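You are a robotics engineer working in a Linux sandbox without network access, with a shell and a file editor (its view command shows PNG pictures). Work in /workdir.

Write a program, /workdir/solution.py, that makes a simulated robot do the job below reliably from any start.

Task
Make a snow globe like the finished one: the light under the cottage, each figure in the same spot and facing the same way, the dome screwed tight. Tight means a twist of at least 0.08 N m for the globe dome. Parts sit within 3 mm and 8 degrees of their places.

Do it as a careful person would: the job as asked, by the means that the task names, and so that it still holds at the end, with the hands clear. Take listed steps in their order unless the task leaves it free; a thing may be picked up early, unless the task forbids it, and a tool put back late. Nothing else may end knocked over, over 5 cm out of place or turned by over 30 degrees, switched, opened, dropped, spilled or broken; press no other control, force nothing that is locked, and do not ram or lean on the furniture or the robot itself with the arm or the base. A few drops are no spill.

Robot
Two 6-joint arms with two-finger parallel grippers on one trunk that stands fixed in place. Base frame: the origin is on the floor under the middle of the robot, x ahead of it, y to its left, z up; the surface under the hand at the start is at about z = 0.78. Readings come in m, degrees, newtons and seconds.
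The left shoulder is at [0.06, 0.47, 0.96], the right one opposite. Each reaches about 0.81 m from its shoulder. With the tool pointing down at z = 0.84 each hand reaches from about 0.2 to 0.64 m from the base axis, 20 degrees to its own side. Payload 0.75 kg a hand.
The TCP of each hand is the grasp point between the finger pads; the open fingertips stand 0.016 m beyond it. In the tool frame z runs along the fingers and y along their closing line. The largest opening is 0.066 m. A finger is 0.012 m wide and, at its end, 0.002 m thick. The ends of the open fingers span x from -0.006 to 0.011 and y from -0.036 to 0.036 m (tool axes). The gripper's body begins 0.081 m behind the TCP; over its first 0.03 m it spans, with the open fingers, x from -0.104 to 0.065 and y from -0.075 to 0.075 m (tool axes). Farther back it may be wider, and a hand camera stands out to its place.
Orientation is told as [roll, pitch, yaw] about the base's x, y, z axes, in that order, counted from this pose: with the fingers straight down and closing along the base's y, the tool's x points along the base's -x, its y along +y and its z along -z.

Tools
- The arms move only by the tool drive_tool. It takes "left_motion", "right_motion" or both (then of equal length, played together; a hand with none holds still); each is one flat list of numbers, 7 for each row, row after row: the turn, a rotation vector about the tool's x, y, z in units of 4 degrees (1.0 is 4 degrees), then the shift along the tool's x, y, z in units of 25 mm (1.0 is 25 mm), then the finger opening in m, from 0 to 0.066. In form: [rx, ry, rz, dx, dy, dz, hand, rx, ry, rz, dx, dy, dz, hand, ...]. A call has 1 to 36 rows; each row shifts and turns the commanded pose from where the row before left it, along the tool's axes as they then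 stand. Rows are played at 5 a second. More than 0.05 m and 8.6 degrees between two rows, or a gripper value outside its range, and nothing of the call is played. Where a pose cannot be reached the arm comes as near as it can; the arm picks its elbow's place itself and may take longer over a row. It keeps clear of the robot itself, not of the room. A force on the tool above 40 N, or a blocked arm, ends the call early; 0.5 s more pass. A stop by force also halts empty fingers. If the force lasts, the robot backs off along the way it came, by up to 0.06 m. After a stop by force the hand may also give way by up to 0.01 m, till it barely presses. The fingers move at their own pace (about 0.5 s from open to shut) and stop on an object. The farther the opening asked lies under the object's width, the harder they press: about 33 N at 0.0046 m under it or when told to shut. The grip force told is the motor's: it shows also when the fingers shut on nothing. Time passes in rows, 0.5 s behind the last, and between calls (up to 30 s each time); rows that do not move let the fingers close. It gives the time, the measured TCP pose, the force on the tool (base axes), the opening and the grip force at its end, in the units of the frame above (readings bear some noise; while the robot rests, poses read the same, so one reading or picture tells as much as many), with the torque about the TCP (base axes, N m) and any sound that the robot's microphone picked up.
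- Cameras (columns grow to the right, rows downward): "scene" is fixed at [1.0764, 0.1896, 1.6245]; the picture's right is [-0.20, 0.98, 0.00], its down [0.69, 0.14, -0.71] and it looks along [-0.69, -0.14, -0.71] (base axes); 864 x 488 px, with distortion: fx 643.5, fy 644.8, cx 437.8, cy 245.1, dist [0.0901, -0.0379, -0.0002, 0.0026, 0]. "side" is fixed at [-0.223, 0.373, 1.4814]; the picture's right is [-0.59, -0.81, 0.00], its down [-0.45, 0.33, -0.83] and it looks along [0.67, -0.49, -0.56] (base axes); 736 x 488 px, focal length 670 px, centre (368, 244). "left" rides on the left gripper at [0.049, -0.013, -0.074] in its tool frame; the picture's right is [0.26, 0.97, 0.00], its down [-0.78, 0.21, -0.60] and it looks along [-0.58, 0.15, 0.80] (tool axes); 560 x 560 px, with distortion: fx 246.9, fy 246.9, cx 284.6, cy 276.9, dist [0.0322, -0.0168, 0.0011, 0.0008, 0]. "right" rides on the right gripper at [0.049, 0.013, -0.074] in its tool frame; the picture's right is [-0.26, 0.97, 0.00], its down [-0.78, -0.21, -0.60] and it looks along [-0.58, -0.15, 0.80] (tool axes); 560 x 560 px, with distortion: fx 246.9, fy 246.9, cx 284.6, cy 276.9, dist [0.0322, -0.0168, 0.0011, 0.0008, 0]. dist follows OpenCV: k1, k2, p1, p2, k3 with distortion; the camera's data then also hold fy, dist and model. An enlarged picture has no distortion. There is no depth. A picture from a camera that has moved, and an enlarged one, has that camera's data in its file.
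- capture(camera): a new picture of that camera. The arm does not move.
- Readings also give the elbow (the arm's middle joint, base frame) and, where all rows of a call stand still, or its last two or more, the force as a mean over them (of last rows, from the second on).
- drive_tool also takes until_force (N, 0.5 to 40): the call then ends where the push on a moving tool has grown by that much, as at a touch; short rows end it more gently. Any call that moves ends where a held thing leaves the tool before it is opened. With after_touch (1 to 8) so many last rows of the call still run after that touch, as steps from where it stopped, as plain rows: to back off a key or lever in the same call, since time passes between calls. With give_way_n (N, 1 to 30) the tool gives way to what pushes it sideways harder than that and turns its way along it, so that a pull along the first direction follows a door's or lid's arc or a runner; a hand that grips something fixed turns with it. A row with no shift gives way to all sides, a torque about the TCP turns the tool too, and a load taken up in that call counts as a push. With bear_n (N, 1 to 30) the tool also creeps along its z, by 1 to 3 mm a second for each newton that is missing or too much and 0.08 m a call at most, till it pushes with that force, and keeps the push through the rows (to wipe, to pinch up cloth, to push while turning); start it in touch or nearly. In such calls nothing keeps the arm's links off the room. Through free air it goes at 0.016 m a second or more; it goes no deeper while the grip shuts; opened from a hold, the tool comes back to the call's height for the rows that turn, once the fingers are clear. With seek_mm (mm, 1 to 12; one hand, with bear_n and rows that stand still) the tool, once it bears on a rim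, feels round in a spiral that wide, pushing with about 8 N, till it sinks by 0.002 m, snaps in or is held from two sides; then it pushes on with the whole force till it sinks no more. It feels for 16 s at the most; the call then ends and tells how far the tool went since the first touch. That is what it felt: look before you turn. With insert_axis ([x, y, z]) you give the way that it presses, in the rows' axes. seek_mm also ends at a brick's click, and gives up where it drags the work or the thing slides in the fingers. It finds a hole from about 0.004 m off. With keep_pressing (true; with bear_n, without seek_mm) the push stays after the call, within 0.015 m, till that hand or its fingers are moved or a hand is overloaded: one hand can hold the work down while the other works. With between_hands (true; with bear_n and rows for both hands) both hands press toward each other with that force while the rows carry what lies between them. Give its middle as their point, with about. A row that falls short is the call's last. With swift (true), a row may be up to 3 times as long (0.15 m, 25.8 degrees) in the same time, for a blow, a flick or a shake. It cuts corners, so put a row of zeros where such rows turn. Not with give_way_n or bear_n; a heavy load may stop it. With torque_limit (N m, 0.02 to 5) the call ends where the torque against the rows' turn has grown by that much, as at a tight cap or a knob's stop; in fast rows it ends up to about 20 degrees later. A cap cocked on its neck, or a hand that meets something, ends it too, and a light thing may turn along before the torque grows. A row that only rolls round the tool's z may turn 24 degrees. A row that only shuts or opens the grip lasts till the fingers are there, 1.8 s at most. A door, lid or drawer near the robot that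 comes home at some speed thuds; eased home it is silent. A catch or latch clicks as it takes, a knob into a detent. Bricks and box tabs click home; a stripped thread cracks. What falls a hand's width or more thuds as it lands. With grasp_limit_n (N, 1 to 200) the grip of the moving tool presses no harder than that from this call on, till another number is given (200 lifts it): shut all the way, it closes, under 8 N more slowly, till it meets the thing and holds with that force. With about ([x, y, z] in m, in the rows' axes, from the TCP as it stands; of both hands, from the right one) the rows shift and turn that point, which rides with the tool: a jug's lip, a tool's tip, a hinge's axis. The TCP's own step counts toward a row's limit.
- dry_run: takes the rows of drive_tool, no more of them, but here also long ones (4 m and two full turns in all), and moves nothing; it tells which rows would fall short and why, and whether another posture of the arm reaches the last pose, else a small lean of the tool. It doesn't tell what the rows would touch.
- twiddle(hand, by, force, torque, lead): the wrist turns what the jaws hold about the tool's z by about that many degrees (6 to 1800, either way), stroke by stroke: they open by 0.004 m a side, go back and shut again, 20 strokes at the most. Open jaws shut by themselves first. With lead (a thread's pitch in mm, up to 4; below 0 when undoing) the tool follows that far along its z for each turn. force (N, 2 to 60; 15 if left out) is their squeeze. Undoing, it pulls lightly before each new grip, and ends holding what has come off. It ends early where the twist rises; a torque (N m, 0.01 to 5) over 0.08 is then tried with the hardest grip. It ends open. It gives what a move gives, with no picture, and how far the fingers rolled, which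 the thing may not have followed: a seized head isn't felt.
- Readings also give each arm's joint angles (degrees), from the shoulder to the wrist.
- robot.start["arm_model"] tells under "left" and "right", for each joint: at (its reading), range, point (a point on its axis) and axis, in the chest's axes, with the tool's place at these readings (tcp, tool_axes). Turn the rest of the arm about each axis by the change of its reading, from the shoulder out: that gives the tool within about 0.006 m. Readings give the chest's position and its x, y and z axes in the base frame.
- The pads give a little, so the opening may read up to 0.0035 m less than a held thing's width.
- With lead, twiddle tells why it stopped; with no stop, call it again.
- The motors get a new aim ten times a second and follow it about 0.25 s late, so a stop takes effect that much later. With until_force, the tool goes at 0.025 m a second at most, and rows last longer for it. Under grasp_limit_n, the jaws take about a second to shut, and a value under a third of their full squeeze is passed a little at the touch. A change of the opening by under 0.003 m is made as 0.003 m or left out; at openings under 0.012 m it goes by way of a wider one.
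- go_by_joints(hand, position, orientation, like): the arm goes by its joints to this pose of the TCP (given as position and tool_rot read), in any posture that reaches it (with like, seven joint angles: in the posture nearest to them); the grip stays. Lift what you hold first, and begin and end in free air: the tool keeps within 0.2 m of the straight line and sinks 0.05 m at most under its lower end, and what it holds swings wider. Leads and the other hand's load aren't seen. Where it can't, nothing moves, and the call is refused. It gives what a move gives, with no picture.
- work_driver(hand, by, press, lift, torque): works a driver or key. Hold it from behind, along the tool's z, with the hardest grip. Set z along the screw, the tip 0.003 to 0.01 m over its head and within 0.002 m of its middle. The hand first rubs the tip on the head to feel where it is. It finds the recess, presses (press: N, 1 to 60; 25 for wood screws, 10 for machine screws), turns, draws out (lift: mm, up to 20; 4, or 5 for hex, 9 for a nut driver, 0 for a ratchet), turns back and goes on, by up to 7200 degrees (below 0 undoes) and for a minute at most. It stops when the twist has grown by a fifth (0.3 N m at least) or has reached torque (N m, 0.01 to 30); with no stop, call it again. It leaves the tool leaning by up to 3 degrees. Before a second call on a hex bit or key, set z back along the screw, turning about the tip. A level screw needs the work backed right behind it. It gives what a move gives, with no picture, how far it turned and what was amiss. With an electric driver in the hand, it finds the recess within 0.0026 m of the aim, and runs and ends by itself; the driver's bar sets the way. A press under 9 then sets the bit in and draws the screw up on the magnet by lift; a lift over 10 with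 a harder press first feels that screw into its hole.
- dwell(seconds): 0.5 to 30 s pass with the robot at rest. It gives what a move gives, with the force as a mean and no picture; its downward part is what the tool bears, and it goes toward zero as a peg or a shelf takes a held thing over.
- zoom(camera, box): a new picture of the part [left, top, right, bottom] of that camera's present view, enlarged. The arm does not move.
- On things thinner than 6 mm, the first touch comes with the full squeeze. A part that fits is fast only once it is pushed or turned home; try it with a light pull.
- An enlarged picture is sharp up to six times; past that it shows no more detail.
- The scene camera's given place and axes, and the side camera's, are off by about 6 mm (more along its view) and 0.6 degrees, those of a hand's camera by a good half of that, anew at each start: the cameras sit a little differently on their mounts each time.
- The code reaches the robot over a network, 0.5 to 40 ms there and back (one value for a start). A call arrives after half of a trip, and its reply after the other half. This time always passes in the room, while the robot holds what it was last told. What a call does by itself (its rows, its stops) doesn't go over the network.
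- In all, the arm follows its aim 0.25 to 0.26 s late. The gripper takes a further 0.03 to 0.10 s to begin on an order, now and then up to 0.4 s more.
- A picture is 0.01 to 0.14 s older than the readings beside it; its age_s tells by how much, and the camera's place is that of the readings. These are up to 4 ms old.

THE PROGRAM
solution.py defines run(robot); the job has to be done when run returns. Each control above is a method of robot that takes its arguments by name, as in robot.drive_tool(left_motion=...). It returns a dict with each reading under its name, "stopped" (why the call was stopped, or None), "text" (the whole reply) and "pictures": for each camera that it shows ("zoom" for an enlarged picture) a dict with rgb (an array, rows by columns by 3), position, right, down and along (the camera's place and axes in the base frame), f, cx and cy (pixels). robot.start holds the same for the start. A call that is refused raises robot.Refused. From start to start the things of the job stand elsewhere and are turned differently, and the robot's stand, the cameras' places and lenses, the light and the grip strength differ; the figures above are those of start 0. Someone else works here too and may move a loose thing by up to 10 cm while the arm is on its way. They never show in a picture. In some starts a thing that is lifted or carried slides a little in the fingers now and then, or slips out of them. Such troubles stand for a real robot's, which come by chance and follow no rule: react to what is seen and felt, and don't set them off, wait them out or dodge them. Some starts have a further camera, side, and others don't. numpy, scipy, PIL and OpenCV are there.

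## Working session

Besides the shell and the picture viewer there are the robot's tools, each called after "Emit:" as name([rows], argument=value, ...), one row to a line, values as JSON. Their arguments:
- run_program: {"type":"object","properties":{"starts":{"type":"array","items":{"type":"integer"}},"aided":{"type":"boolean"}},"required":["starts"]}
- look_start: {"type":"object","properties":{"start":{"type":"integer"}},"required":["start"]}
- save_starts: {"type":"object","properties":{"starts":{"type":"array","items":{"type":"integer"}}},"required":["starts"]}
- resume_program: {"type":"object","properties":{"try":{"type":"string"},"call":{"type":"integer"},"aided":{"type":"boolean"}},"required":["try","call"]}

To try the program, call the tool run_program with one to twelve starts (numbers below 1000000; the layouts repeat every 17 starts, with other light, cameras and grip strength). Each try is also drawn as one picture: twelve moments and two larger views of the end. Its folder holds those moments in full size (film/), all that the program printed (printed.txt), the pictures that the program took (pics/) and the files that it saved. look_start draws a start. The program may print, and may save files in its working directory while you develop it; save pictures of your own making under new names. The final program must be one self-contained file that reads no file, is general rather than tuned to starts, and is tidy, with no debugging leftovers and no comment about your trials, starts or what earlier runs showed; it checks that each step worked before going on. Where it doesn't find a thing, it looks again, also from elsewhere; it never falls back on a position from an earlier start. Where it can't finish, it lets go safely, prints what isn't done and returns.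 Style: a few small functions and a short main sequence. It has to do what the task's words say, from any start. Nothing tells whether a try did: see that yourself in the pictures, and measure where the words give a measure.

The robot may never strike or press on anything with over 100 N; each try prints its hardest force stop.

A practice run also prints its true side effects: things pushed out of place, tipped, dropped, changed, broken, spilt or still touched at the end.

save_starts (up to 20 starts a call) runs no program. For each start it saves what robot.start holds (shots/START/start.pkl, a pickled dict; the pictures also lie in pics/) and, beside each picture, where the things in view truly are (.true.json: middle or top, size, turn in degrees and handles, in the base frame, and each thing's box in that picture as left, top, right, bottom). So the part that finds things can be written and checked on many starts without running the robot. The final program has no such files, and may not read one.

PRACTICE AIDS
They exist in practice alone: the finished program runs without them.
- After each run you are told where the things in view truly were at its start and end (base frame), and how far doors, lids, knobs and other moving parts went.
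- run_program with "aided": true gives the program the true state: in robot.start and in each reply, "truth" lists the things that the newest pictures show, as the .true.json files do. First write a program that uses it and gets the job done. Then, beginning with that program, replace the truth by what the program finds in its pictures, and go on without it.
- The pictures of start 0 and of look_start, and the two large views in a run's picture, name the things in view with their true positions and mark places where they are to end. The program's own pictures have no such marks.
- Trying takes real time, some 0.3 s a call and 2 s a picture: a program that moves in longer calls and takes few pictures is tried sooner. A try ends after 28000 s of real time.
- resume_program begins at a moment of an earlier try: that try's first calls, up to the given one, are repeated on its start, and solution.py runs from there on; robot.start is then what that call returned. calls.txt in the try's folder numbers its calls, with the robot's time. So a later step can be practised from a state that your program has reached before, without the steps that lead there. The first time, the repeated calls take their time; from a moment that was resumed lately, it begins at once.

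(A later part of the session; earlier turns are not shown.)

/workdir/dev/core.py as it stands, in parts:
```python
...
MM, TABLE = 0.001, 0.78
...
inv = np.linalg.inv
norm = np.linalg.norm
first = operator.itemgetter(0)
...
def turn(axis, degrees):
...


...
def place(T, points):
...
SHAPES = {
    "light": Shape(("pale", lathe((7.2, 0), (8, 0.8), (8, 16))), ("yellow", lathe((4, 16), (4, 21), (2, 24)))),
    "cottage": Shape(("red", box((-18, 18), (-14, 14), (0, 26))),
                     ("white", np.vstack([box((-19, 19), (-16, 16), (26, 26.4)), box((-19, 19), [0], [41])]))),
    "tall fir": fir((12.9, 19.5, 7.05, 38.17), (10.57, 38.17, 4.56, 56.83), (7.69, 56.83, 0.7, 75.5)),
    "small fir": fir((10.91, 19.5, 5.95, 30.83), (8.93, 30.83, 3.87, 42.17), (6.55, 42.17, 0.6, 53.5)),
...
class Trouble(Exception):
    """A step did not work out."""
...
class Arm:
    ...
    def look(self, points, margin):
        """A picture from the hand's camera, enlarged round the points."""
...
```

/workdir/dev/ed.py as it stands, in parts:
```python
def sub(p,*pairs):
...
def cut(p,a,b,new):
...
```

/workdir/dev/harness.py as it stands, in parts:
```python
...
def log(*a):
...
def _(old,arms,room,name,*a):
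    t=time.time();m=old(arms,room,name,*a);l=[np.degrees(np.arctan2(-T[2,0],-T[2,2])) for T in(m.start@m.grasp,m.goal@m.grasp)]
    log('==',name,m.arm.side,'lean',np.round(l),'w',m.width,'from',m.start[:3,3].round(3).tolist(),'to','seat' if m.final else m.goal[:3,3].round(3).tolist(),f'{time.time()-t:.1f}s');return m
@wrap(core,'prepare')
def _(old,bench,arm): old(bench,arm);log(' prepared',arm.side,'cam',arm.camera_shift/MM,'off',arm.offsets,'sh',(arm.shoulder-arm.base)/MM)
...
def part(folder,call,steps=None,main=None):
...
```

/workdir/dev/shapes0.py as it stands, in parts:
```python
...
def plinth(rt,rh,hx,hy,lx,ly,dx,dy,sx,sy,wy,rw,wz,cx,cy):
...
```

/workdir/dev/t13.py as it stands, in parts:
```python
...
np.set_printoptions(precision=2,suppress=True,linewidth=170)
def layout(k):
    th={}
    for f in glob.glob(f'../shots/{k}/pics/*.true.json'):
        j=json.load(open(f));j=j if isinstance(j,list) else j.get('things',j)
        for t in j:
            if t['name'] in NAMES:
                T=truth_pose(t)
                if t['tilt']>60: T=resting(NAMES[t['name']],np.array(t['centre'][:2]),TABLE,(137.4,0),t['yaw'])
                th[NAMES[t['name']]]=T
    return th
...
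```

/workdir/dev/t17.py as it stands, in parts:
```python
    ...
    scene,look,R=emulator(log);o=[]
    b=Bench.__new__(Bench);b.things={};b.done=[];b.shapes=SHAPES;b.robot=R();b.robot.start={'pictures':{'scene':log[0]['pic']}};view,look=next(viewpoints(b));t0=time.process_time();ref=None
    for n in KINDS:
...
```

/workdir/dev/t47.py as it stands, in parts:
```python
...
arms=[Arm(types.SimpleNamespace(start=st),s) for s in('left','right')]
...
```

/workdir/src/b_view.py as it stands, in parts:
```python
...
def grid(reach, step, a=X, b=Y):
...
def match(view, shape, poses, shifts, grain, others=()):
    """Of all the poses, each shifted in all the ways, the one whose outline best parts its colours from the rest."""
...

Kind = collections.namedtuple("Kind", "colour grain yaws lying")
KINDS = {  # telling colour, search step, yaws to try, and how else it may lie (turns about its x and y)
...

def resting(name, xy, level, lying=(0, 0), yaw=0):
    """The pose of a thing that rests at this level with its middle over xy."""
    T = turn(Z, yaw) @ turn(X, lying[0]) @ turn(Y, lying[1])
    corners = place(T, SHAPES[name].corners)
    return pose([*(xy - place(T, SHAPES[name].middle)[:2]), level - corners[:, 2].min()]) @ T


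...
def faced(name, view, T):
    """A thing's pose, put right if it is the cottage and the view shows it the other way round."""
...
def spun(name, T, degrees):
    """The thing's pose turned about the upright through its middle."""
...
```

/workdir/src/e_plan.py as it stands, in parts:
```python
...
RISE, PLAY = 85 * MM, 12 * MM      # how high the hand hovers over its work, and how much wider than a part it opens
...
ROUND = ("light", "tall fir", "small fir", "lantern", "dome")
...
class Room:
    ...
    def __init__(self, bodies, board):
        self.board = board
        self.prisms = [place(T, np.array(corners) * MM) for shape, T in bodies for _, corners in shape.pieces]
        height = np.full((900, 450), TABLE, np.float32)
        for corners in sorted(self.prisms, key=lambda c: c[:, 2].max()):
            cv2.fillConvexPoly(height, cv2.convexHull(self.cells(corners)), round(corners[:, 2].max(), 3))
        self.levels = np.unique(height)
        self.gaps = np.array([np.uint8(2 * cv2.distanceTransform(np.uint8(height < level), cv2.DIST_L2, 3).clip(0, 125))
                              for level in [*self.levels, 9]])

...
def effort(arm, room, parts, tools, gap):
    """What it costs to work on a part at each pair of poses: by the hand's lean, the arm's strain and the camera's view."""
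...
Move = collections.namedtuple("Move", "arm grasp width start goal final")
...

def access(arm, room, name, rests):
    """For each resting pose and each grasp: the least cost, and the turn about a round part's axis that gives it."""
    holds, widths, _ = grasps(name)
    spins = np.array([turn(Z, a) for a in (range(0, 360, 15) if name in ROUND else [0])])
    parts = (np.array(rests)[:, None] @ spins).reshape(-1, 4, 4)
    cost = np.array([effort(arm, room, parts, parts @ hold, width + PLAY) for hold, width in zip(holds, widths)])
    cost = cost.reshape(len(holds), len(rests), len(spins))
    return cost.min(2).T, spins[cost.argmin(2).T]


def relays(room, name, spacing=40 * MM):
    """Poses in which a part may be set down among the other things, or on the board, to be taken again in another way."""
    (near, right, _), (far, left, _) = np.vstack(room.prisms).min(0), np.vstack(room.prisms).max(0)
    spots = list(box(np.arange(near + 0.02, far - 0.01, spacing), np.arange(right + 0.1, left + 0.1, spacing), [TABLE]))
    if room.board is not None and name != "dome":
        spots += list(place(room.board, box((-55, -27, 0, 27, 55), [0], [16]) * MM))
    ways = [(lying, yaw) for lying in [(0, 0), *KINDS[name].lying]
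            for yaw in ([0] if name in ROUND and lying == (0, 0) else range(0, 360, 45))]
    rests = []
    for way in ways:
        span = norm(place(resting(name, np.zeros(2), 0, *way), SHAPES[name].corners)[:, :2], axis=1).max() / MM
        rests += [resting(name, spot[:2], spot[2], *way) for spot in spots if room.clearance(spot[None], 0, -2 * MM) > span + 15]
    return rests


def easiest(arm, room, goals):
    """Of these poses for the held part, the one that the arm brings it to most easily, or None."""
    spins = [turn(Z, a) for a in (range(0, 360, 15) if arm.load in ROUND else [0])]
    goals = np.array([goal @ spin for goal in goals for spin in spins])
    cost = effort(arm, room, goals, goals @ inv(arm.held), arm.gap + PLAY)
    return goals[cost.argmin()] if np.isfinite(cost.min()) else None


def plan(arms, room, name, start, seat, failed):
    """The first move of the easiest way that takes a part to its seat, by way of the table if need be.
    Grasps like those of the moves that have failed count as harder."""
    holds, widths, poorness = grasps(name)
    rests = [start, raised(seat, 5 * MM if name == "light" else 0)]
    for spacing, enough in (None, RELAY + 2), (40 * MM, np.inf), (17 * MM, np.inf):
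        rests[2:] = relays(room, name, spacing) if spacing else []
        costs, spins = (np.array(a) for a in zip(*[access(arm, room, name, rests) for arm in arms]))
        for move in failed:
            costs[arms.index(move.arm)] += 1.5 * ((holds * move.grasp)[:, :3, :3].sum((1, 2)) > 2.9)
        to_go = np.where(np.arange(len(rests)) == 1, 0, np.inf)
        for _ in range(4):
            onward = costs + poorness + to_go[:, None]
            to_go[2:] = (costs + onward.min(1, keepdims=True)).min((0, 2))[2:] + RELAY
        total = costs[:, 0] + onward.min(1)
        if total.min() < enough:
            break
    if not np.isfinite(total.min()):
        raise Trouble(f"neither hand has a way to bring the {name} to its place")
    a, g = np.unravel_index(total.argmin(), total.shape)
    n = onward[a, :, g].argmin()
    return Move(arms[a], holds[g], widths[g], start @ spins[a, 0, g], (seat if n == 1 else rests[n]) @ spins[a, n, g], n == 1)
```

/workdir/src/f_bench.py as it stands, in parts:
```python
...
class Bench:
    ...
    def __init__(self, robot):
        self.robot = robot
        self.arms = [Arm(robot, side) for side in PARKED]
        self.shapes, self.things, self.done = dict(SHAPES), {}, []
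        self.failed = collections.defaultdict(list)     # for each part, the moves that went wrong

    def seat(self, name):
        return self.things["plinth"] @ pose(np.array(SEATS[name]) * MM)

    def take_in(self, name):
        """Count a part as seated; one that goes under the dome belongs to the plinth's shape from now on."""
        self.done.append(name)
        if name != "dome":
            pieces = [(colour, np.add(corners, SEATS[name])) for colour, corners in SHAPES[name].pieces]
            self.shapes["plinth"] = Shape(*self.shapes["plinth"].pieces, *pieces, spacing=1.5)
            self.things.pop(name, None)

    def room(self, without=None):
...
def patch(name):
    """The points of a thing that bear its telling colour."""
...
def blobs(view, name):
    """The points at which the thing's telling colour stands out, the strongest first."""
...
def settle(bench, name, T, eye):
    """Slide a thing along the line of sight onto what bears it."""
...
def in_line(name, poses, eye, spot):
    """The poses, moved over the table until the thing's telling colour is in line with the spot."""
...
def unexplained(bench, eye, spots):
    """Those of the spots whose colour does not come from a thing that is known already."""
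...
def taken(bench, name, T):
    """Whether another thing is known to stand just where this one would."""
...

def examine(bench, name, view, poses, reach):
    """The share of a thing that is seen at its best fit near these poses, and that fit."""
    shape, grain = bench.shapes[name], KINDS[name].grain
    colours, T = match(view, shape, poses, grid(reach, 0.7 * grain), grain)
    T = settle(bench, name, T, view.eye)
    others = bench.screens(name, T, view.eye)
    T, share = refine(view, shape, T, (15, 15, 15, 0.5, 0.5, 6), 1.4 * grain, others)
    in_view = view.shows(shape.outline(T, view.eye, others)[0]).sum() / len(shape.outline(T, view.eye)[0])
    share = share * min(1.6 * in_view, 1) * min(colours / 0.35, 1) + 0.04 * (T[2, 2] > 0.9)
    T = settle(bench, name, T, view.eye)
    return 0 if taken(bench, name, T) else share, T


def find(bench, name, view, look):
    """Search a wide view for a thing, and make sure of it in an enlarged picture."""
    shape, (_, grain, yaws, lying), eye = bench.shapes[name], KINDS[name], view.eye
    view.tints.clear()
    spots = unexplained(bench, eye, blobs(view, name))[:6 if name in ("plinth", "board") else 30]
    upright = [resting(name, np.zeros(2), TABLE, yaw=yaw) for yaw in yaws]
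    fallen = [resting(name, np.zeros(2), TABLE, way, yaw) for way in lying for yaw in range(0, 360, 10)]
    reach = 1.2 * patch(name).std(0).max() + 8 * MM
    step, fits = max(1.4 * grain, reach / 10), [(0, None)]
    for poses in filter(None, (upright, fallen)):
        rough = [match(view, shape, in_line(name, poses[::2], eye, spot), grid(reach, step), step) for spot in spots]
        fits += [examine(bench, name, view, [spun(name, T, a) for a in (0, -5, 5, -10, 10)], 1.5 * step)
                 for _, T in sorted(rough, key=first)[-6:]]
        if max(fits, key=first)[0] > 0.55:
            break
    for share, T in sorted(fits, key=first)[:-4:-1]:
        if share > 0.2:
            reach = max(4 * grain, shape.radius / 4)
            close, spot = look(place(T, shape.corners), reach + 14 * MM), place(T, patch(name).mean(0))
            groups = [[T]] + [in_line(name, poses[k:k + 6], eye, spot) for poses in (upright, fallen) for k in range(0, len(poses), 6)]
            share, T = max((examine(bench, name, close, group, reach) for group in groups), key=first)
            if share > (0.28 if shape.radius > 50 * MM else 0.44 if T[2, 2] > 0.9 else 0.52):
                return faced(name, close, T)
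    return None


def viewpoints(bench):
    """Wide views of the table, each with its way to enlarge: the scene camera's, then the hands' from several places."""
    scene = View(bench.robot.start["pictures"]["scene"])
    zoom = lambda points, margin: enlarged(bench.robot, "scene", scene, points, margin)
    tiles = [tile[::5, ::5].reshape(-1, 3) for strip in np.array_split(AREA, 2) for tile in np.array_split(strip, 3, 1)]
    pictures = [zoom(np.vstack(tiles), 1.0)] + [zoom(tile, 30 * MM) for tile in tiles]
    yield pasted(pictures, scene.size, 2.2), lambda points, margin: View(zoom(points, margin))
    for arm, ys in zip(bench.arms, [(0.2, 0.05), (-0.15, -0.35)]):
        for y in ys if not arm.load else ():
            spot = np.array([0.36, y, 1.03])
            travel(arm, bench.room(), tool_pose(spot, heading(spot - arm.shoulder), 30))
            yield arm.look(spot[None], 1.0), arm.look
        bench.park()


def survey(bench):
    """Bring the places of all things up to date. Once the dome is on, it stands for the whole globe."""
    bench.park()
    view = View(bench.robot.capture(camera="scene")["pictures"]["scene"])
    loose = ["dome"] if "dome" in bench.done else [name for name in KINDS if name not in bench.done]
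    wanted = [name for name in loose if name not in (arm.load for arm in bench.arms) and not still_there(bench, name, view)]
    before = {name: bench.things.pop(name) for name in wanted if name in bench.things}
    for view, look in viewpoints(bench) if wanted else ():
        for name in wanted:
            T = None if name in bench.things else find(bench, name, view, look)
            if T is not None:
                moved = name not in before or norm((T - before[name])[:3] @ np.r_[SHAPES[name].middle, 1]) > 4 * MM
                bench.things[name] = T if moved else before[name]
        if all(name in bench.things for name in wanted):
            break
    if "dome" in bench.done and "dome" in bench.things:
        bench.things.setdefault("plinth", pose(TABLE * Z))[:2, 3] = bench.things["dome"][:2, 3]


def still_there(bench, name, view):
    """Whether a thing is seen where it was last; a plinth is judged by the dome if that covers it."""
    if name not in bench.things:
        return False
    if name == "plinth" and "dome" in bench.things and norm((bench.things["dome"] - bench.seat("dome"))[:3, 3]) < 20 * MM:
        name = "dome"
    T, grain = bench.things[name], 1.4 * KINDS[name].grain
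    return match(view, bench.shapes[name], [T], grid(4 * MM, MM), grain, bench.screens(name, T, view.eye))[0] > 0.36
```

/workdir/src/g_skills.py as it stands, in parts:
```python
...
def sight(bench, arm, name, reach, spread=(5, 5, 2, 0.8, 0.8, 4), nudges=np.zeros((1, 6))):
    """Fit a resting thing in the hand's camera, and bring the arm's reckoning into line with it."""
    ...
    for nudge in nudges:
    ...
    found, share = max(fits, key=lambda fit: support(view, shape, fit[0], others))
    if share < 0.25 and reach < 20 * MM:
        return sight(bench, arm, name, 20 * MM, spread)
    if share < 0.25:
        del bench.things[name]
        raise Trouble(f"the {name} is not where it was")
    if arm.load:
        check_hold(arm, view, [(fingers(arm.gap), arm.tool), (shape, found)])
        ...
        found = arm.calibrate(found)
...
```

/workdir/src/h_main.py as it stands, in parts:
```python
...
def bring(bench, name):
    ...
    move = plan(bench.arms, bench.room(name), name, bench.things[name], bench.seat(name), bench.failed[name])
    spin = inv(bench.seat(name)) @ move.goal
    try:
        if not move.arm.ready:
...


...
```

```bash
cd /workdir/dev; cp -r ../src /tmp/src_050; cat > /tmp/e.py <<'EOF'
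from ed import *
sub('src/e_plan.py',
('''        self.board = board
        self.prisms = [place(T, np.array(corners) * MM) for shape, T in bodies for _, corners in shape.pieces]
        height = np.full((900, 450), TABLE, np.float32)
        for corners in sorted(self.prisms, key=lambda c: c[:, 2].max()):
''','''        self.board = board
        self.big_things = [place(T, shape.corners) for shape, T in bodies if shape.radius > 50 * MM]
        prisms = [place(T, np.array(corners) * MM) for shape, T in bodies for _, corners in shape.pieces]
        height = np.full((900, 450), TABLE, np.float32)
        for corners in sorted(prisms, key=lambda c: c[:, 2].max()):
'''),
('''    spins = np.array([turn(Z, a) for a in (range(0, 360, 15) if name in ROUND else [0])])
    parts = (np.array(rests)[:, None] @ spins).reshape(-1, 4, 4)
    cost = np.array([effort(arm, room, parts, parts @ hold, width + PLAY) for hold, width in zip(holds, widths)])
    cost = cost.reshape(len(holds), len(rests), len(spins))
    return cost.min(2).T, spins[cost.argmin(2).T]
''','''    parts = (np.array(rests)[:, None] @ spins(name)).reshape(-1, 4, 4)
    costs = (effort(arm, room, parts, parts @ hold, width + PLAY).reshape(len(rests), -1) for hold, width in zip(holds, widths))
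    least, which = zip(*[(np.float32(cost.min(1)), np.uint8(cost.argmin(1))) for cost in costs])
    return np.transpose(least), np.transpose(which)
'''),
('''def access(arm, room, name, rests):
    """For each resting pose and each grasp: the least cost, and the turn about a round part's axis that gives it."""
''','''def spins(name):
    """The turns about its own axis that make no difference to a part."""
    return np.array([turn(Z, a) for a in (range(0, 360, 15) if name in ROUND else [0])])


def access(arm, room, name, rests):
    """For each resting pose and each grasp: the least cost, and which of the part's spins gives it."""
'''),
('''    (near, right, _), (far, left, _) = np.vstack(room.prisms).min(0), np.vstack(room.prisms).max(0)
''','''    (near, right, _), (far, left, _) = np.percentile(np.vstack(room.big_things), [0, 100], axis=0)
'''),
('''    spins = [turn(Z, a) for a in (range(0, 360, 15) if arm.load in ROUND else [0])]
    goals = np.array([goal @ spin for goal in goals for spin in spins])
''','''    goals = (np.reshape(goals, (-1, 1, 4, 4)) @ spins(arm.load)).reshape(-1, 4, 4)
'''),
('''    return goals[cost.argmin()] if np.isfinite(cost.min()) else None''','''    return goals[cost.argmin()] if np.isfinite(cost).any() else None'''),
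('''    """The first move of the easiest way that takes a part to its seat, by way of the table if need be.
    Grasps like those of the moves that have failed count as harder."""''','''    """The first move of the easiest way that takes a part to its seat, by way of the table if need be; None if there is none.
    Grasps like those of the moves that have failed count as harder."""'''),
('''        costs, spins = (np.array(a)''','''        costs, which = (np.array(a)'''),
('''        raise Trouble(f"neither hand has a way to bring the {name} to its place")
''','''        return None
'''),
('''    return Move(arms[a], holds[g], widths[g], start @ spins[a, 0, g], (seat if n == 1 else rests[n]) @ spins[a, n, g], n == 1)
''','''    taken_at, left_at = spins(name)[which[a, [0, n], g]]
    return Move(arms[a], holds[g], widths[g], start @ taken_at, (seat if n == 1 else rests[n]) @ left_at, n == 1)
'''))
sub('src/f_bench.py',
('''        self.failed = collections.defaultdict(list)     # for each part, the moves that went wrong
''','''        self.failed = collections.defaultdict(list)     # for each part, the moves that went wrong
        self.doubted = collections.defaultdict(list)    # for each thing, the poses in which it was thought to be, in vain
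'''),
('''    def take_in(self, name):
''','''    def covered(self):
        """Whether the dome lies on the plinth."""
        return {"dome", "plinth"} <= set(self.things) and norm((self.things["dome"] - self.seat("dome"))[:3, 3]) < 20 * MM

    def lose(self, name, why):
        self.doubted[name].append(self.things.pop(name))
        raise Trouble(f"the {name} {why}")

    def take_in(self, name):
'''),
('''def examine(bench''','''def apart(name, T, U):
    return norm((T - U)[:3] @ np.r_[SHAPES[name].middle, 1])


def examine(bench'''),
('''    T = settle(bench, name, T, view.eye)
    return 0 if taken(bench, name, T) else share, T
''','''    T = settle(bench, name, T, view.eye)
    doubts = sum(apart(name, T, U) < 10 * MM for U in bench.doubted[name])
    return 0 if taken(bench, name, T) else share * 0.82 ** doubts, T
'''),
('''name not in before or norm((T - before[name])[:3] @ np.r_[SHAPES[name].middle, 1]) > 4 * MM''','''name not in before or apart(name, T, before[name]) > 4 * MM'''),
('''    if name == "plinth" and "dome" in bench.things and norm((bench.things["dome"] - bench.seat("dome"))[:3, 3]) < 20 * MM:
''','''    if name == "plinth" and bench.covered():
'''))
cut('src/f_bench.py','def find(bench','def viewpoints','''def stances(name):
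    """The poses in which a thing may stand, and those in which it may lie."""
    return ([resting(name, np.zeros(2), TABLE, yaw=yaw) for yaw in KINDS[name].yaws],
            [resting(name, np.zeros(2), TABLE, way, yaw) for way in KINDS[name].lying for yaw in range(0, 360, 10)])


def suspects(bench, name, view):
    """The few places in a wide view where a thing may be, the likeliest first."""
    shape, reach = bench.shapes[name], 1.2 * patch(name).std(0).max() + 8 * MM
    step, fits, places = max(1.4 * KINDS[name].grain, reach / 10), [], []
    view.tints.clear()
    spots = unexplained(bench, view.eye, blobs(view, name))[:6 if name in ("plinth", "board") else 30]
    for poses in filter(None, stances(name)):
        rough = [match(view, shape, in_line(name, poses[::2], view.eye, spot), grid(reach, step), step) for spot in spots]
        fits += [examine(bench, name, view, [spun(name, T, a) for a in (0, -5, 5, -10, 10)], 1.5 * step)
                 for _, T in sorted(rough, key=first)[-6:]]
        if any(share > 0.55 for share, _ in fits):
            break
    for share, T in sorted(fits, key=first, reverse=True):
        if share > 0.2 and all(apart(name, T, U) > shape.radius / 4 for U in places):
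            places.append(T)
    return places[:4]


def find(bench, name, view, look):
    """Search a wide view for a thing, and take the place that enlarged pictures bear out best."""
    shape, best, found = bench.shapes[name], 0, None
    reach = max(4 * KINDS[name].grain, shape.radius / 4)
    for T in suspects(bench, name, view):
        close, spot = look(place(T, shape.corners), reach + 14 * MM), place(T, patch(name).mean(0))
        groups = [in_line(name, poses[k:k + 6], view.eye, spot) for poses in stances(name) for k in range(0, len(poses), 6)]
        share, T = max((examine(bench, name, close, group, reach) for group in [[T], *groups]), key=first)
        if share > max(best, KINDS[name].least + 0.08 * (T[2, 2] < 0.9)):
            best, found = share, faced(name, close, T)
        if best > KINDS[name].least + 0.25:
            break
    return found


''')
cut('src/b_view.py','Kind = coll','\n\ndef resting','''Kind = collections.namedtuple("Kind", "colour grain least yaws lying")
KINDS = {  # telling colour, search step, the share that must be seen, yaws to try, and how else it may lie (turns about x and y)
    "plinth": Kind("white", 2.5 * MM, 0.28, range(0, 360, 6), []),
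    "sample": Kind("gold", 2.5 * MM, 0.26, [0], []),
    "dome": Kind("gold", 2.5 * MM, 0.28, [0], []),
    "board": Kind("wood", 3 * MM, 0.42, range(0, 180, 3), []),
    "cottage": Kind("red", 1.5 * MM, 0.5, range(0, 180, 10), [(137.4, 0), (85.6, 0), (0, 87.8)]),
    "tall fir": Kind("green", 1.5 * MM, 0.44, [0], [(0, 97.1)]),
    "small fir": Kind("green", 1.5 * MM, 0.44, [0], [(0, 99.9)]),
    "lantern": Kind("yellow", 1.2 * MM, 0.44, [0], [(0, 90)]),
    "deer": Kind("brown", 1.2 * MM, 0.44, range(0, 360, 10), [(90, 0), (-90, 0)]),
    "light": Kind("yellow", 1.2 * MM, 0.44, [0], [(0, 90)])}
''')
sub('src/g_skills.py',
('''    if share < 0.25 and reach < 20 * MM:
        return sight(bench, arm, name, 20 * MM, spread)
    if share < 0.25:
        del bench.things[name]
        raise Trouble(f"the {name} is not where it was")
''','''    through_glass = name == "plinth" and (arm.load == "dome" or bench.covered())
    if share < (0.17 if through_glass else 0.25):
        if reach < 20 * MM:
            return sight(bench, arm, name, 20 * MM, spread)
        bench.lose(name, "is not where it was")
'''))
sub('src/h_main.py',
('''    spin = inv(bench.seat(name)) @ move.goal
''','''    if move is None:
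        bench.lose(name, "cannot be brought to its place by either hand")
    spin = inv(bench.seat(name)) @ move.goal
'''))
sub('dev/harness.py',
('''m=old(arms,room,name,*a);l=''','''m=old(arms,room,name,*a)
    if m is None: log('== no plan',name);return m
    l='''))
EOF
PYTHONPATH=. python3 /tmp/e.py; python3 build.py; cat t46.py; cat t47.py; cat emu.py; grep -n "KINDS\[" t13.py t46.py t47.py
```

```text
"""planner after one part is displaced at random"""
import sys,time,types,pickle
from t13 import *
st=pickle.load(open('../shots/0/start.pkl','rb'))
arms=[Arm(types.SimpleNamespace(start=st),s) for s in('left','right')]
rng=np.random.default_rng(int(sys.argv[1]));t0=time.time();n=bad=0
ORDER=['light','cottage','deer','small fir','lantern','tall fir','dome']
while time.time()-t0<float(sys.argv[2]):
    k=rng.integers(17);th=layout(k)
    if 'sample' not in th: th['sample']=pose(th['dome'][:3,3]-[0,.175,0])
    if len(th)<10: continue
    b=Bench.__new__(Bench);b.things=th;b.shapes=SHAPES;b.done=[]
    i=rng.choice([0,1,3,5,6]);name=ORDER[i]
    for o in ORDER[:i]: th[o]=b.seat(o)
    room=b.room(name);T=th[name]
    if place(T,SHAPES[name].corners)[:,2].min()>TABLE+.004: continue
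    for _ in range(100):
        a=rng.uniform(0,7);U=pose(rng.uniform(.04,.1)*np.array([np.cos(a),np.sin(a),0]))@spun(name,T,rng.uniform(-30,30))
        c=place(U,SHAPES[name].corners);c[:,2]=TABLE
        if room.clearance(c[None],0,-MM)[0]>10 and c[:,0].min()>.25 and c[:,0].max()<.6: break
    else: continue
    th[name]=U;n+=1
    try: plan(arms,room,name,U,b.seat(name),[])
    except Trouble:
        bad+=1;near=sorted((round(norm((V-U)[:2,3]),3),o) for o,V in th.items() if o!=name)[:3]
        print(k,name,U[:3,3].round(3).tolist(),'clear',room.clearance(c[None],0,-MM)[0],near,flush=True)
print(n,bad)
"""planner over shifted layouts with random turns"""
import sys,time,types,pickle
from t13 import *
st=pickle.load(open('../shots/0/start.pkl','rb'))
arms=[Arm(types.SimpleNamespace(start=st),s) for s in('left','right')]
rng=np.random.default_rng(int(sys.argv[1]));t0=time.time();n=bad=0
ORDER=['light','cottage','deer','small fir','lantern','tall fir','dome']
while time.time()-t0<float(sys.argv[2]):
    k=rng.integers(17);th=layout(k)
    if 'sample' not in th: th['sample']=pose(th['dome'][:3,3]-[0,.175,0])
    d=np.r_[rng.uniform(.32,.54),rng.uniform(-.26,-.02),TABLE]-th['plinth'][:3,3]
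    if abs(d).max()>.11 or min(T[0,3] for T in th.values())+d[0]<.22: continue
    th={n:pose(d)@T for n,T in th.items()}
    th['plinth']=th['plinth']@turn(Z,90*rng.integers(4)+rng.uniform(-25,25)-heading(th['plinth'][:,0]));th['cottage']=spun('cottage',th['cottage'],rng.uniform(0,360))
    b=Bench.__new__(Bench);b.things=th;b.shapes=SHAPES;b.done=[];out=[];fail=False;p=th['plinth']
    for name in ORDER:
        s=name[:3]+':'
        for step in range(6):
            try: m=plan(arms,b.room(name),name,th[name],b.seat(name),[])
            except Trouble:
                room=b.room(name);c=np.array([access(a,room,name,[th[name],raised(b.seat(name),.005*(name=='light'))])[0] for a in arms])
                s+=f'FAIL{th[name][:2,3].round(2).tolist()} pick{np.isfinite(c[:,0]).sum(1)} seat{np.isfinite(c[:,1]).sum(1)} relays{len(relays(room,name))}';fail=True;th[name]=b.seat(name);break
            l=[np.degrees(np.arctan2(-T[2,0],-T[2,2])) for T in(m.start@m.grasp,m.goal@m.grasp)]
            s+=f'{m.arm.side[0]}{l[0]:.0f}'+(f'>{l[1]:.0f}' if abs(l[0]-l[1])>2 else '')+('*' if m.width!=GRIPS[name][0][1]*MM and 'fir' in name else '')+' ';th[name]=m.goal
            if m.final: break
        out.append(s.strip())
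    b.arms=arms;th['dome']=raised(b.seat('dome'),.0065);y=[]
    try: a,g,y=stroke(b);out.append(f'screw {a.side[0]}{angle(g[:3,2],-Z):.0f} {12*len(y)-12}')
    except Trouble: out.append('NOSCREW')
    n+=1;fail|=len(y)<4;bad+=fail
    print('BAD' if fail else 'ok',k,f'pl {p[0,3]:.2f},{p[1,3]:.2f} y{heading(p[:,0]):.0f} r {min(norm(p[:2,3]-a.shoulder[:2]) for a in arms):.3f}',*out,flush=True)
print('total',n,bad)
from dv import *
from data import *
def emulator(log):
    """look(points,margin) for the scene camera, pasted together from the saved pictures"""
    full=log[0]['pic'];scene=View(full);srcs=[full]+sorted([l['pic'] for l in log[1:] if l['cam']=='scene'],key=lambda p:p['f'])
    class R:
        n=0
        def zoom(self,camera,box):
            R.n+=1
            l,t,r,b=box;W,H=scene.size;s=W/(r-l);f=full['f']*s;cx,cy=(full['cx']-l)*s,(full['cy']-t)*s
            u,v=np.meshgrid(np.arange(W)+.5,np.arange(H)+.5);P=place(scene.frame,np.dstack([(u-cx)/f,(v-cy)/f,0*u+1]))
            out=None
            for p in srcs:
                if p is not full and s<1.6: break
                w=View({**p,'rgb':p['rgb'][:1,:1]});uv=w.pixels(P).astype(np.float32)-.5
                im=cv2.remap(p['rgb'],uv[...,0],uv[...,1],cv2.INTER_CUBIC)
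                ok=(uv>1).all(2)&(uv<np.array(p['rgb'].shape[1::-1])-2).all(2)
                if out is None: out=im
                else: out[ok]=im[ok]
            return {'pictures':{'zoom':dict(rgb=out,f=f,cx=cx,cy=cy,**{k:full[k] for k in('position','right','down','along')})}}
    return scene,(lambda points,margin:View(enlarged(R(),'scene',scene,points,margin))),R
if __name__=='__main__':
    for s,TR,log in runs():
        o=[]
        for l in log:
            if l['tag']=='figure board' and l['zoom']:
                v=View(l['pic']);T=truth_pose(TR['figure board'])
                P=place(T,grid(.04,.002).reshape(41,41,3)+[0,0,.016]);c=v.sample(v.rgb,P).reshape(-1,3);c=np.median(c[c.max(1)>0],0);L=np.log(c+8)
                o.append(f"{l['cam']} {L[0]-L[1]:.2f} {L[2]-L[1]:.2f} {c.max():.0f}")
        print(s,np.round(log[0]['pic']['position'],2),*o)
```

```bash
cd /workdir/dev; cat t13.py | head -30; sed -i 's/b.shapes=SHAPES;b.robot/b.doubted=collections.defaultdict(list);b.shapes=SHAPES;b.robot/' t17.py; python3 - <<'EOF'
s=open('t13.py').read()
s=s.replace('def layout(','''_plan=plan
def plan(*a):
    m=_plan(*a)
    if m is None: raise Trouble('none')
    return m
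def layout(''',1)
open('t13.py','w').write(s)
EOF
(/usr/bin/time -v python3 t47.py 5 420 > /tmp/t47.txt 2>/tmp/t47.err &) ; timeout 560 python3 t17.py 102 103 104 105 106 107 108 110 | cut -c1-260; tail -1 /tmp/t47.txt; grep BAD /tmp/t47.txt; grep -E "Maximum res|Error" /tmp/t47.err
```

```text
import sys,time,types,json,glob,pickle
from core import *
from data import *
np.set_printoptions(precision=2,suppress=True,linewidth=170)
def layout(k):
    th={}
    for f in glob.glob(f'../shots/{k}/pics/*.true.json'):
        j=json.load(open(f));j=j if isinstance(j,list) else j.get('things',j)
        for t in j:
            if t['name'] in NAMES:
                T=truth_pose(t)
                if t['tilt']>60: T=resting(NAMES[t['name']],np.array(t['centre'][:2]),TABLE,(137.4,0),t['yaw'])
                th[NAMES[t['name']]]=T
    return th
if __name__=='__main__':
  arms=[types.SimpleNamespace(side=s,shoulder=np.array([.06,y,1.0])) for s,y in(('L',.47),('R',-.47))]
  st=pickle.load(open('../shots/0/start.pkl','rb'))
  for a,s in zip(arms,('left','right')): A=Arm(types.SimpleNamespace(start=st),s);a.shoulder=A.shoulder;a.mount=A.mount
  for k in map(int,sys.argv[1:]):
    th=layout(k);out=[];t0=time.time()
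    th.setdefault('sample',th['dome']@pose()) if False else None
    b=Bench.__new__(Bench);b.things=th;b.shapes=SHAPES;b.done=[]
    if 'sample' not in th: th['sample']=pose(th['dome'][:3,3]-[0,.175,0])
    if len(th)<10: print(k,'missing',set(SHAPES)-set(th));continue
    for name in ('light','cottage','deer','small fir','lantern','tall fir','dome'):
        s=name+':'
        for step in range(5):
            try: m=plan(arms,b.room(name),name,th[name],th['plinth']@pose(np.array(SEATS[name])*MM),[])
            except Trouble: s+='FAIL';break
            l=[np.degrees(np.arctan2(-T[2,0],-T[2,2])) for T in(m.start@m.grasp,m.goal@m.grasp)]
102 24s pli -5,-10 67(71,46) | sam 56(57,11) | dom 58(53,20) | boa 85(86,36) | cot 99(97,33) | tal 83(76,30) | sma 89(82,21) | lan 71(86,38) | dee 69(68,52) | lig -8,-12 89(76,46)
103 24s pli 25,-6 66(68,43) | sam 28,-16 51(52,14) | dom 71(72,71) | boa 88(86,86) | cot 94(88,28) | tal 91(88,27) | sma 77(80,14) | lan 72(77,25) | dee 74(77,38) | lig 23,-8 86(82,42)
104 27s pli 3,-6 58(51,44) | sam 56(56,15) | dom 68(67,67) | boa 83(83,35) | cot 99(98,32) | tal 90(94,21) | sma 59(62,9) | lan 64/25/27/27(73,73) | dee 72(68,66) | lig -0,-3 83(80,32)
105 24s pli -11,6 68(69,44) | sam 56(56,8) | dom 61(58,58) | boa 88(87,35) | cot 98(96,32) | tal 85(80,31) | sma 87(84,20) | lan 78(86,41) | dee 74(72,42) | lig -12,7 85(74,42)
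106 24s pli -1,5 62(57,49) | sam 58(58,7) | dom 65(67,21) | boa 92(92,36) | cot 99(98,26) | tal 93(92,29) | sma 90(91,17) | lan 78(89,32) | dee 78(70,39) | lig -1,4 86(83,31)
107 28s pli -3,-17 67(70,46) | sam 56(57,56) | dom 57(54,54) | boa 91(85,23) | cot 98(94,29) | tal 89(81,33) | sma 85(82,21) | lan 68/26/21/30(81,40) | dee 72(67,34) | lig -7,-20 91(91,22)
108 26s pli -7,-2 69(72,46) | sam 59(59,7) | dom 67(64,20) | boa 93(91,91) | cot 100(98,40) | tal 85(80,50) | sma 80(62,16) | lan 76(86,34) | dee 77(41,31) | lig -9,-3 89(82,34)
110 24s pli -3,-7 61(61,17) | sam 33(34,34) | dom 58(56,56) | boa 72(70,30) | cot 89(89,16) | tal 88(86,36) | sma 89(86,7) | lan 84(86,26) | dee 78(68,67) | lig -3,-6 82(81,11)
```

```bash
cd /workdir/dev; cat /tmp/t47.err | head; tail -3 /tmp/t47.txt; timeout 500 python3 t17.py 113 114 116 117 118 | cut -c1-260
```

```text
bash: line 613: /usr/bin/time: No such file or directory
113 27s pli 12,-6 70(70,43) | sam 59(59,58) | dom 67(65,19) | boa 80(81,24) | cot 100(96,26) | tal 89(83,26) | sma 85(71,19) | lan 86(82,32) | dee 76(51,45) | lig 12,-6 88(83,24)
114 26s pli 14,-12 64(66,19) | sam 43(43,43) | dom 69(66,66) | boa 86(86,86) | cot 94(93,29) | tal 93(88,30) | sma 89(84,11) | lan 80(89,23) | dee 70(44,36) | lig 12,-11 68(71,18)
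116 24s pli 4,-4 68(71,19) | sam 49(49,49) | dom 65(64,64) | boa 85(79,79) | cot 98(97,30) | tal 88(90,31) | sma 89(86,10) | lan 70(73,34) | dee 81(78,40) | lig 2,-4 84(75,36)
117 28s pli 16,-6 69(72,16) | sam 62(65,65) | dom 65(68,21) | boa 91(85,35) | cot DZ11 94(79,33) | tal 74(54,33) | sma 81(70,15) | lan 87(82,31) | dee 77(63,40) | lig 20,-6 81(70,26)
118 32s pli -12,16 67(73,18) | sam -18,25 51(53,52) | dom 61(61,25) | boa 78(76,28) | cot DZ11 92(76,34) | tal 87(83,48) | sma 70(43,21) | lan 67/23/21/28(70,33) | dee 79(73,52) | lig -9,11 93(79,31)
```

```bash
cd /workdir/dev; (python3 t47.py 5 500 > /tmp/t47.txt 2>/tmp/t47.err &) ; timeout 570 python3 t46.py 3 480 | tail; sleep 40; tail -1 /tmp/t47.txt; grep BAD /tmp/t47.txt; cat /tmp/t47.err; free -m
```

```text
554 0
total 64 1
BAD 0 pl 0.52,-0.06 y112 r 0.617 lig:r20 cot:r10 r20 dee:FAIL[0.39, 0.13] pick[70 18] seat[0 0] relays904 sma:l40 lan:FAIL[0.46, 0.18] pick[19  0] seat[0 0] relays310 tal:l30 r30 dom:r30 screw r24 84
               total        used        free      shared  buff/cache   available
Mem:            3984         341        3459          13         422        3643
Swap:              0           0           0
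```

```bash
cd /workdir; python3 - <<'EOF'
import glob,re,numpy as np
rows=[]
for d in sorted(glob.glob('runs/*')):
    try: t=open(d+'/log.txt').read()
    except: continue
    p=re.findall(r'pli \d+ ([\d.]+),(-?[\d.]+),\S+ y(-?\d+)',t)
    if p:
        p=np.array(p,float);r=[min(np.hypot(x-.06,y-.47),np.hypot(x-.06,y+.47)) for x,y,_ in p]
        rows.append((round(max(r),3),d[5:],p[0].tolist(),p[-1].tolist() if np.abs(p[0]-p[-1])[:2].max()>.02 else ''))
seen=set()
for r in sorted(rows,reverse=True):
    k=r[1].split('start')[1]
    if k not in seen: seen.add(k);print(*r)
EOF
grep -l "not where it was" runs/0[34]*/log.txt runs/05*/log.txt | while read f; do echo $f $(grep -o "the [a-z ]* is not where" $f | sort | uniq -c | tr -s ' \n' ' '); done
```

```text
0.585 050_start229 [0.492, -0.075, -86.0] 
0.578 047_start212 [0.471, -0.064, -87.0] 
0.577 031_start110 [0.488, -0.086, -86.0] 
0.575 043_start204 [0.515, -0.118, -15.0] 
0.554 050_start226 [0.473, -0.101, 102.0] 
0.553 043_start209 [0.497, -0.131, 102.0] 
0.551 049_start233 [0.46, -0.091, 7.0] 
0.55 046_start216 [0.452, -0.084, 7.0] 
0.544 050_start230 [0.448, -0.088, -85.0] 
0.535 045_start213 [0.446, -0.099, -86.0] 
0.517 027_start103 [0.453, -0.134, -91.0] 
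0.513 043_start210 [0.386, -0.074, 90.0] [0.351, -0.06, 74.0]
0.512 045_start215 [0.358, -0.054, -79.0] 
0.51 047_start220 [0.347, -0.049, 103.0] 
0.498 047_start222 [0.423, -0.129, -92.0] 
0.497 031_start118 [0.325, -0.049, 101.0] 
0.483 031_start104 [0.492, -0.253, -112.0] 
0.482 046_start217 [0.421, -0.151, -96.0] 
0.47 044_start211 [0.383, -0.129, -1.0] 
0.469 047_start219 [0.392, -0.139, -91.0] 
0.446 041_start208 [0.383, -0.162, -93.0] 
0.442 049_start228 [0.357, -0.142, -1.0] 
0.433 049_start235 [0.363, -0.16, 21.0] 
0.43 050_start241 [0.352, -0.155, 179.0] 
0.425 046_start218 [0.351, -0.16, 21.0] 
0.421 041_start207 [0.363, -0.178, -180.0] 
0.368 045_start214 [0.32, -0.21, 2.0] 
runs/031_start110/log.txt 7 the dome is not where
runs/041_start204/log.txt 3 the light is not where
runs/041_start208/log.txt 1 the plinth is not where
runs/043_start210/log.txt 1 the plinth is not where
runs/043_start211/log.txt 5 the deer is not where 2 the plinth is not where
runs/044_start213/log.txt 3 the cottage is not where 10 the lantern is not where 1 the light is not where
runs/044_start215/log.txt 1 the light is not where
runs/045_start213/log.txt 1 the cottage is not where 1 the light is not where
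runs/045_start216/log.txt 1 the cottage is not where 1 the plinth is not where
runs/047_start212/log.txt 6 the plinth is not where
runs/050_start226/log.txt 3 the plinth is not where
```

```bash
cd /workdir; cat dev/full.py; cp dev/full.py solution.py
```

```text
import sys
sys.path.insert(0,'/workdir/dev')
import harness
run=harness.run
```

Emit:
run_program(starts=[229,227,231,232], aided=true)

```text
start 229: the program ran to its end; ended at 1373 s after 667 calls; force stops 0; side effects: none; picture: runs/051_start229/film.png
truly, at the start (base frame, m): globe plinth middle [0.491, -0.079, 0.798], turned -86.0 degrees; button light middle [0.364, 0.091, 0.792], turned -138.0 degrees; toy cottage middle [0.511, 0.065, 0.816], turned 50.0 degrees; tall fir middle [0.615, 0.081, 0.818], turned 163.0 degrees; small fir middle [0.435, -0.216, 0.807], turned -156.0 degrees; toy deer middle [0.421, 0.117, 0.81], turned -91.0 degrees; toy lantern middle [0.492, 0.172, 0.819], turned -91.0 degrees; globe dome middle [0.528, -0.245, 0.85], turned 177.0 degrees; figure board middle [0.456, 0.118, 0.788], turned -91.0 degrees; finished snow globe middle [0.45, -0.431, 0.863], turned -71.0 degrees; clear wrapper middle [0.687, 0.022, 0.785], its own corners [[0.653, 0.026, 0.78], [0.661, 0.002, 0.78], [0.72, 0.025, 0.78], [0.715, 0.039, 0.781]], 72% lying open
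truly, at the end (base frame, m): globe plinth middle [0.499, -0.118, 0.798], turned -83.0 degrees; button light middle [0.522, -0.114, 0.817], turned 144.0 degrees; toy cottage middle [0.521, -0.115, 0.832], turned -83.0 degrees; tall fir middle [0.503, -0.081, 0.844], turned 112.0 degrees; small fir middle [0.511, -0.153, 0.833], turned -38.0 degrees; toy deer middle [0.47, -0.108, 0.83], turned -83.0 degrees; toy lantern middle [0.472, -0.144, 0.839], turned -158.0 degrees; globe dome middle [0.499, -0.118, 0.876], turned 89.0 degrees; finished snow globe middle [0.45, -0.431, 0.863], turned -71.0 degrees; soft dusting brush middle [0.624, -0.36, 0.785], turned -87.0 degrees
Trying again: the lantern has turned too far between the fingers
The snow globe is finished.

start 227: the program ran to its end; ended at 885 s after 429 calls; force stops 0; side effects: none; picture: runs/051_start227/film.png
truly, at the start (base frame, m): globe plinth middle [0.4, -0.074, 0.798], turned 89.0 degrees; button light middle [0.287, -0.053, 0.792], turned 14.0 degrees; toy cottage middle [0.234, 0.103, 0.8], turned -37.0 degrees; tall fir middle [0.509, -0.009, 0.818], turned 168.0 degrees; small fir middle [0.547, 0.124, 0.807], turned 142.0 degrees; toy deer middle [0.301, 0.1, 0.81], turned -92.0 degrees; toy lantern middle [0.373, 0.154, 0.819], turned -92.0 degrees; globe dome middle [0.369, -0.263, 0.85], turned 134.0 degrees; figure board middle [0.336, 0.1, 0.788], turned -92.0 degrees; clear wrapper middle [0.587, 0.022, 0.785], its own corners [[0.553, 0.026, 0.78], [0.561, 0.002, 0.78], [0.62, 0.025, 0.78], [0.615, 0.039, 0.781]], 72% lying open; paste spatula middle [0.676, -0.056, 0.787], turned -147.0 degrees; small sorting dish middle [0.625, -0.24, 0.793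], turned -90.0 degrees; soft dusting brush middle [0.524, -0.36, 0.785], turned -87.0 degrees; finished snow globe middle [0.375, -0.444, 0.863], turned -77.0 degrees; fine paintbrush middle [0.65, 0.0, 0.783], turned 23.0 degrees; flat paintbrush middle [0.559, -0.35, 0.785], turned -82.0 degrees
truly, at the end (base frame, m): globe plinth middle [0.4, -0.074, 0.798], turned 90.0 degrees; button light middle [0.379, -0.074, 0.817], turned 27.0 degrees; toy cottage middle [0.378, -0.074, 0.832], turned 89.0 degrees; tall fir middle [0.392, -0.11, 0.844], turned -91.0 degrees; small fir middle [0.393, -0.038, 0.833], turned 101.0 degrees; toy deer middle [0.428, -0.088, 0.83], turned 89.0 degrees; toy lantern middle [0.431, -0.052, 0.839], turned -99.0 degrees; globe dome middle [0.4, -0.074, 0.876], turned 59.0 degrees; finished snow globe middle [0.375, -0.444, 0.863], turned -77.0 degrees; soft dusting brush middle [0.524, -0.36, 0.785], turned -87.0 degrees; paper hat cutout middle [0.576, 0.428, 0.781], turned 101.0 degrees; foam tape roll middle [0.599, 0.51, 0.785], turned -90.0 degrees; flat paintbrush middle [0.559, -0.35, 0.785], turned -82.0 degrees; plywood sledge shape middle [0.611, 0.442, 0.783], turned 70.0 degrees; paper poinsettia middle [0.614, 0.445, 0.78], turned 63.0 degrees; greeting card middle [0.58, 0.68, 0.78], turned -84.0 degrees
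The snow globe is finished.

start 231: the program ran to its end; ended at 817 s after 765 calls; force stops 0; side effects: none; picture: runs/051_start231/film.png
truly, at the start (base frame, m): globe plinth middle [0.322, -0.198, 0.798], turned 2.0 degrees; button light middle [0.397, 0.151, 0.792], turned 161.0 degrees; toy cottage middle [0.264, 0.118, 0.8], turned -162.0 degrees; tall fir middle [0.467, -0.021, 0.818], turned 5.0 degrees; small fir middle [0.34, -0.09, 0.807], turned 153.0 degrees; toy deer middle [0.326, 0.028, 0.81], turned -83.0 degrees; toy lantern middle [0.388, 0.092, 0.819], turned -83.0 degrees; globe dome middle [0.351, -0.389, 0.85], turned -72.0 degrees; figure board middle [0.36, 0.033, 0.788], turned -83.0 degrees; clear wrapper middle [0.587, -0.078, 0.785], its own corners [[0.553, -0.074, 0.78], [0.561, -0.099, 0.78], [0.62, -0.075, 0.78], [0.615, -0.061, 0.781]], 72% lying open; fox card middle [0.579, 0.227, 0.781], turned -48.0 degrees; frosted paper sprig middle [0.604, 0.251, 0.78], turned 45.0 degrees; finished snow globe middle [0.366, -0.555, 0.863], turned -97.0 degrees; paper deer cutout middle [0.627, 0.232, 0.781], turned 23.0 degrees; fine paintbrush middle [0.65, -0.1, 0.783], turned 23.0 degrees; soft dusting brush middle [0.524, -0.46, 0.785], turned -87.0 degrees
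truly, at the end (base frame, m): globe plinth middle [0.391, -0.13, 0.798], turned -38.0 degrees; button light middle [0.63, 0.086, 0.794], turned 148.0 degrees; toy cottage middle [0.264, 0.118, 0.8], turned -162.0 degrees; tall fir middle [0.485, 0.065, 0.791], turned -14.0 degrees; small fir middle [0.48, -0.131, 0.79], turned -174.0 degrees; toy deer middle [0.326, 0.028, 0.81], turned -83.0 degrees; toy lantern middle [0.388, 0.092, 0.819], turned -83.0 degrees; globe dome middle [0.351, -0.389, 0.85], turned -72.0 degrees; finished snow globe middle [0.366, -0.555, 0.863], turned -97.0 degrees; soft dusting brush middle [0.524, -0.46, 0.785], turned -87.0 degrees; flat paintbrush middle [0.559, -0.45, 0.785], turned -82.0 degrees; greeting card middle [0.58, 0.58, 0.78], turned -84.0 degrees; foam tape roll middle [0.599, 0.409, 0.785], turned -90.0 degrees; sponge middle [0.67, -0.57, 0.796]
Trying again: the plinth is not where it was
Trying again: the light cannot be brought to its place by either hand
Trying again: the light cannot be brought to its place by either hand
Trying again: the light cannot be brought to its place by either hand
Trying again: the light cannot be brought to its place by either hand
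Trying again: the light or the plinth is nowhere to be seen
Trying again: the light or the plinth is nowhere to be seen
Trying again: the light or the plinth is nowhere to be seen
Trying again: the light or the plinth is nowhere to be seen
Trying again: the light or the plinth is nowhere to be seen
Trying again: the light or the plinth is nowhere to be seen
Trying again: the light or the plinth is nowhere to be seen
Trying again: the light or the plinth is nowhere to be seen
Trying again: the light or the plinth is nowhere to be seen
Trying again: the light or the plinth is nowhere to be seen
Trying again: the light or the plinth is nowhere to be seen
Trying again: the light or the plinth is nowhere to be seen
Trying again: the light or the plinth is nowhere to be seen
Trying again: the light or the plinth is nowhere to be seen
Trying again: the light or the plinth is nowhere to be seen
Trying again: the light or the plinth is nowhere to be seen
Not done: light, cottage, deer, small fir, lantern, tall fir, dome, screwing

start 232: the program ran to its end; ended at 820 s after 409 calls; force stops 0; side effects: none; picture: runs/051_start232/film.png
truly, at the start (base frame, m): globe plinth middle [0.352, -0.047, 0.798], turned -79.0 degrees; button light middle [0.253, 0.275, 0.792], turned -45.0 degrees; toy cottage middle [0.363, 0.119, 0.816], turned -133.0 degrees; tall fir middle [0.266, 0.146, 0.818], turned 27.0 degrees; small fir middle [0.499, 0.159, 0.807], turned -56.0 degrees; toy deer middle [0.315, 0.149, 0.81], turned -90.0 degrees; toy lantern middle [0.385, 0.205, 0.819], turned -90.0 degrees; globe dome middle [0.379, -0.213, 0.85], turned 11.0 degrees; figure board middle [0.35, 0.15, 0.788], turned -90.0 degrees; fox card middle [0.579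, 0.377, 0.781], turned -48.0 degrees; frosted paper sprig middle [0.604, 0.401, 0.78], turned 45.0 degrees; paper hat cutout middle [0.576, 0.478, 0.781], turned 101.0 degrees; paper deer cutout middle [0.627, 0.382, 0.781], turned 23.0 degrees; clear wrapper middle [0.587, 0.072, 0.785], its own corners [[0.553, 0.076, 0.78], [0.561, 0.052, 0.78], [0.62, 0.075, 0.78], [0.615, 0.089, 0.781]], 72% lying open; paste spatula middle [0.676, -0.006, 0.787], turned -147.0 degrees; paper baubles cutout middle [0.627, 0.457, 0.782], turned -131.0 degrees
truly, at the end (base frame, m): globe plinth middle [0.349, -0.05, 0.798], turned -86.0 degrees; button light middle [0.37, -0.048, 0.817], turned 37.0 degrees; toy cottage middle [0.371, -0.048, 0.832], turned -86.0 degrees; tall fir middle [0.354, -0.014, 0.844], turned 127.0 degrees; small fir middle [0.359, -0.085, 0.833], turned 19.0 degrees; toy deer middle [0.32, -0.038, 0.83], turned -86.0 degrees; toy lantern middle [0.32, -0.074, 0.839], turned -45.0 degrees; globe dome middle [0.349, -0.05, 0.876], turned 125.0 degrees; finished snow globe middle [0.412, -0.396, 0.863], turned -81.0 degrees; paper hat cutout middle [0.576, 0.478, 0.781], turned 101.0 degrees; foam tape roll middle [0.599, 0.56, 0.785], turned -90.0 degrees; plywood sledge shape middle [0.611, 0.492, 0.783], turned 70.0 degrees; paper poinsettia middle [0.614, 0.495, 0.78], turned 63.0 degrees; fox card middle [0.579, 0.377, 0.781], turned -48.0 degrees; soft dusting brush middle [0.524, -0.31, 0.785], turned -87.0 degrees; paper baubles cutout middle [0.627, 0.457, 0.782], turned -131.0 degrees
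The snow globe is finished.
```

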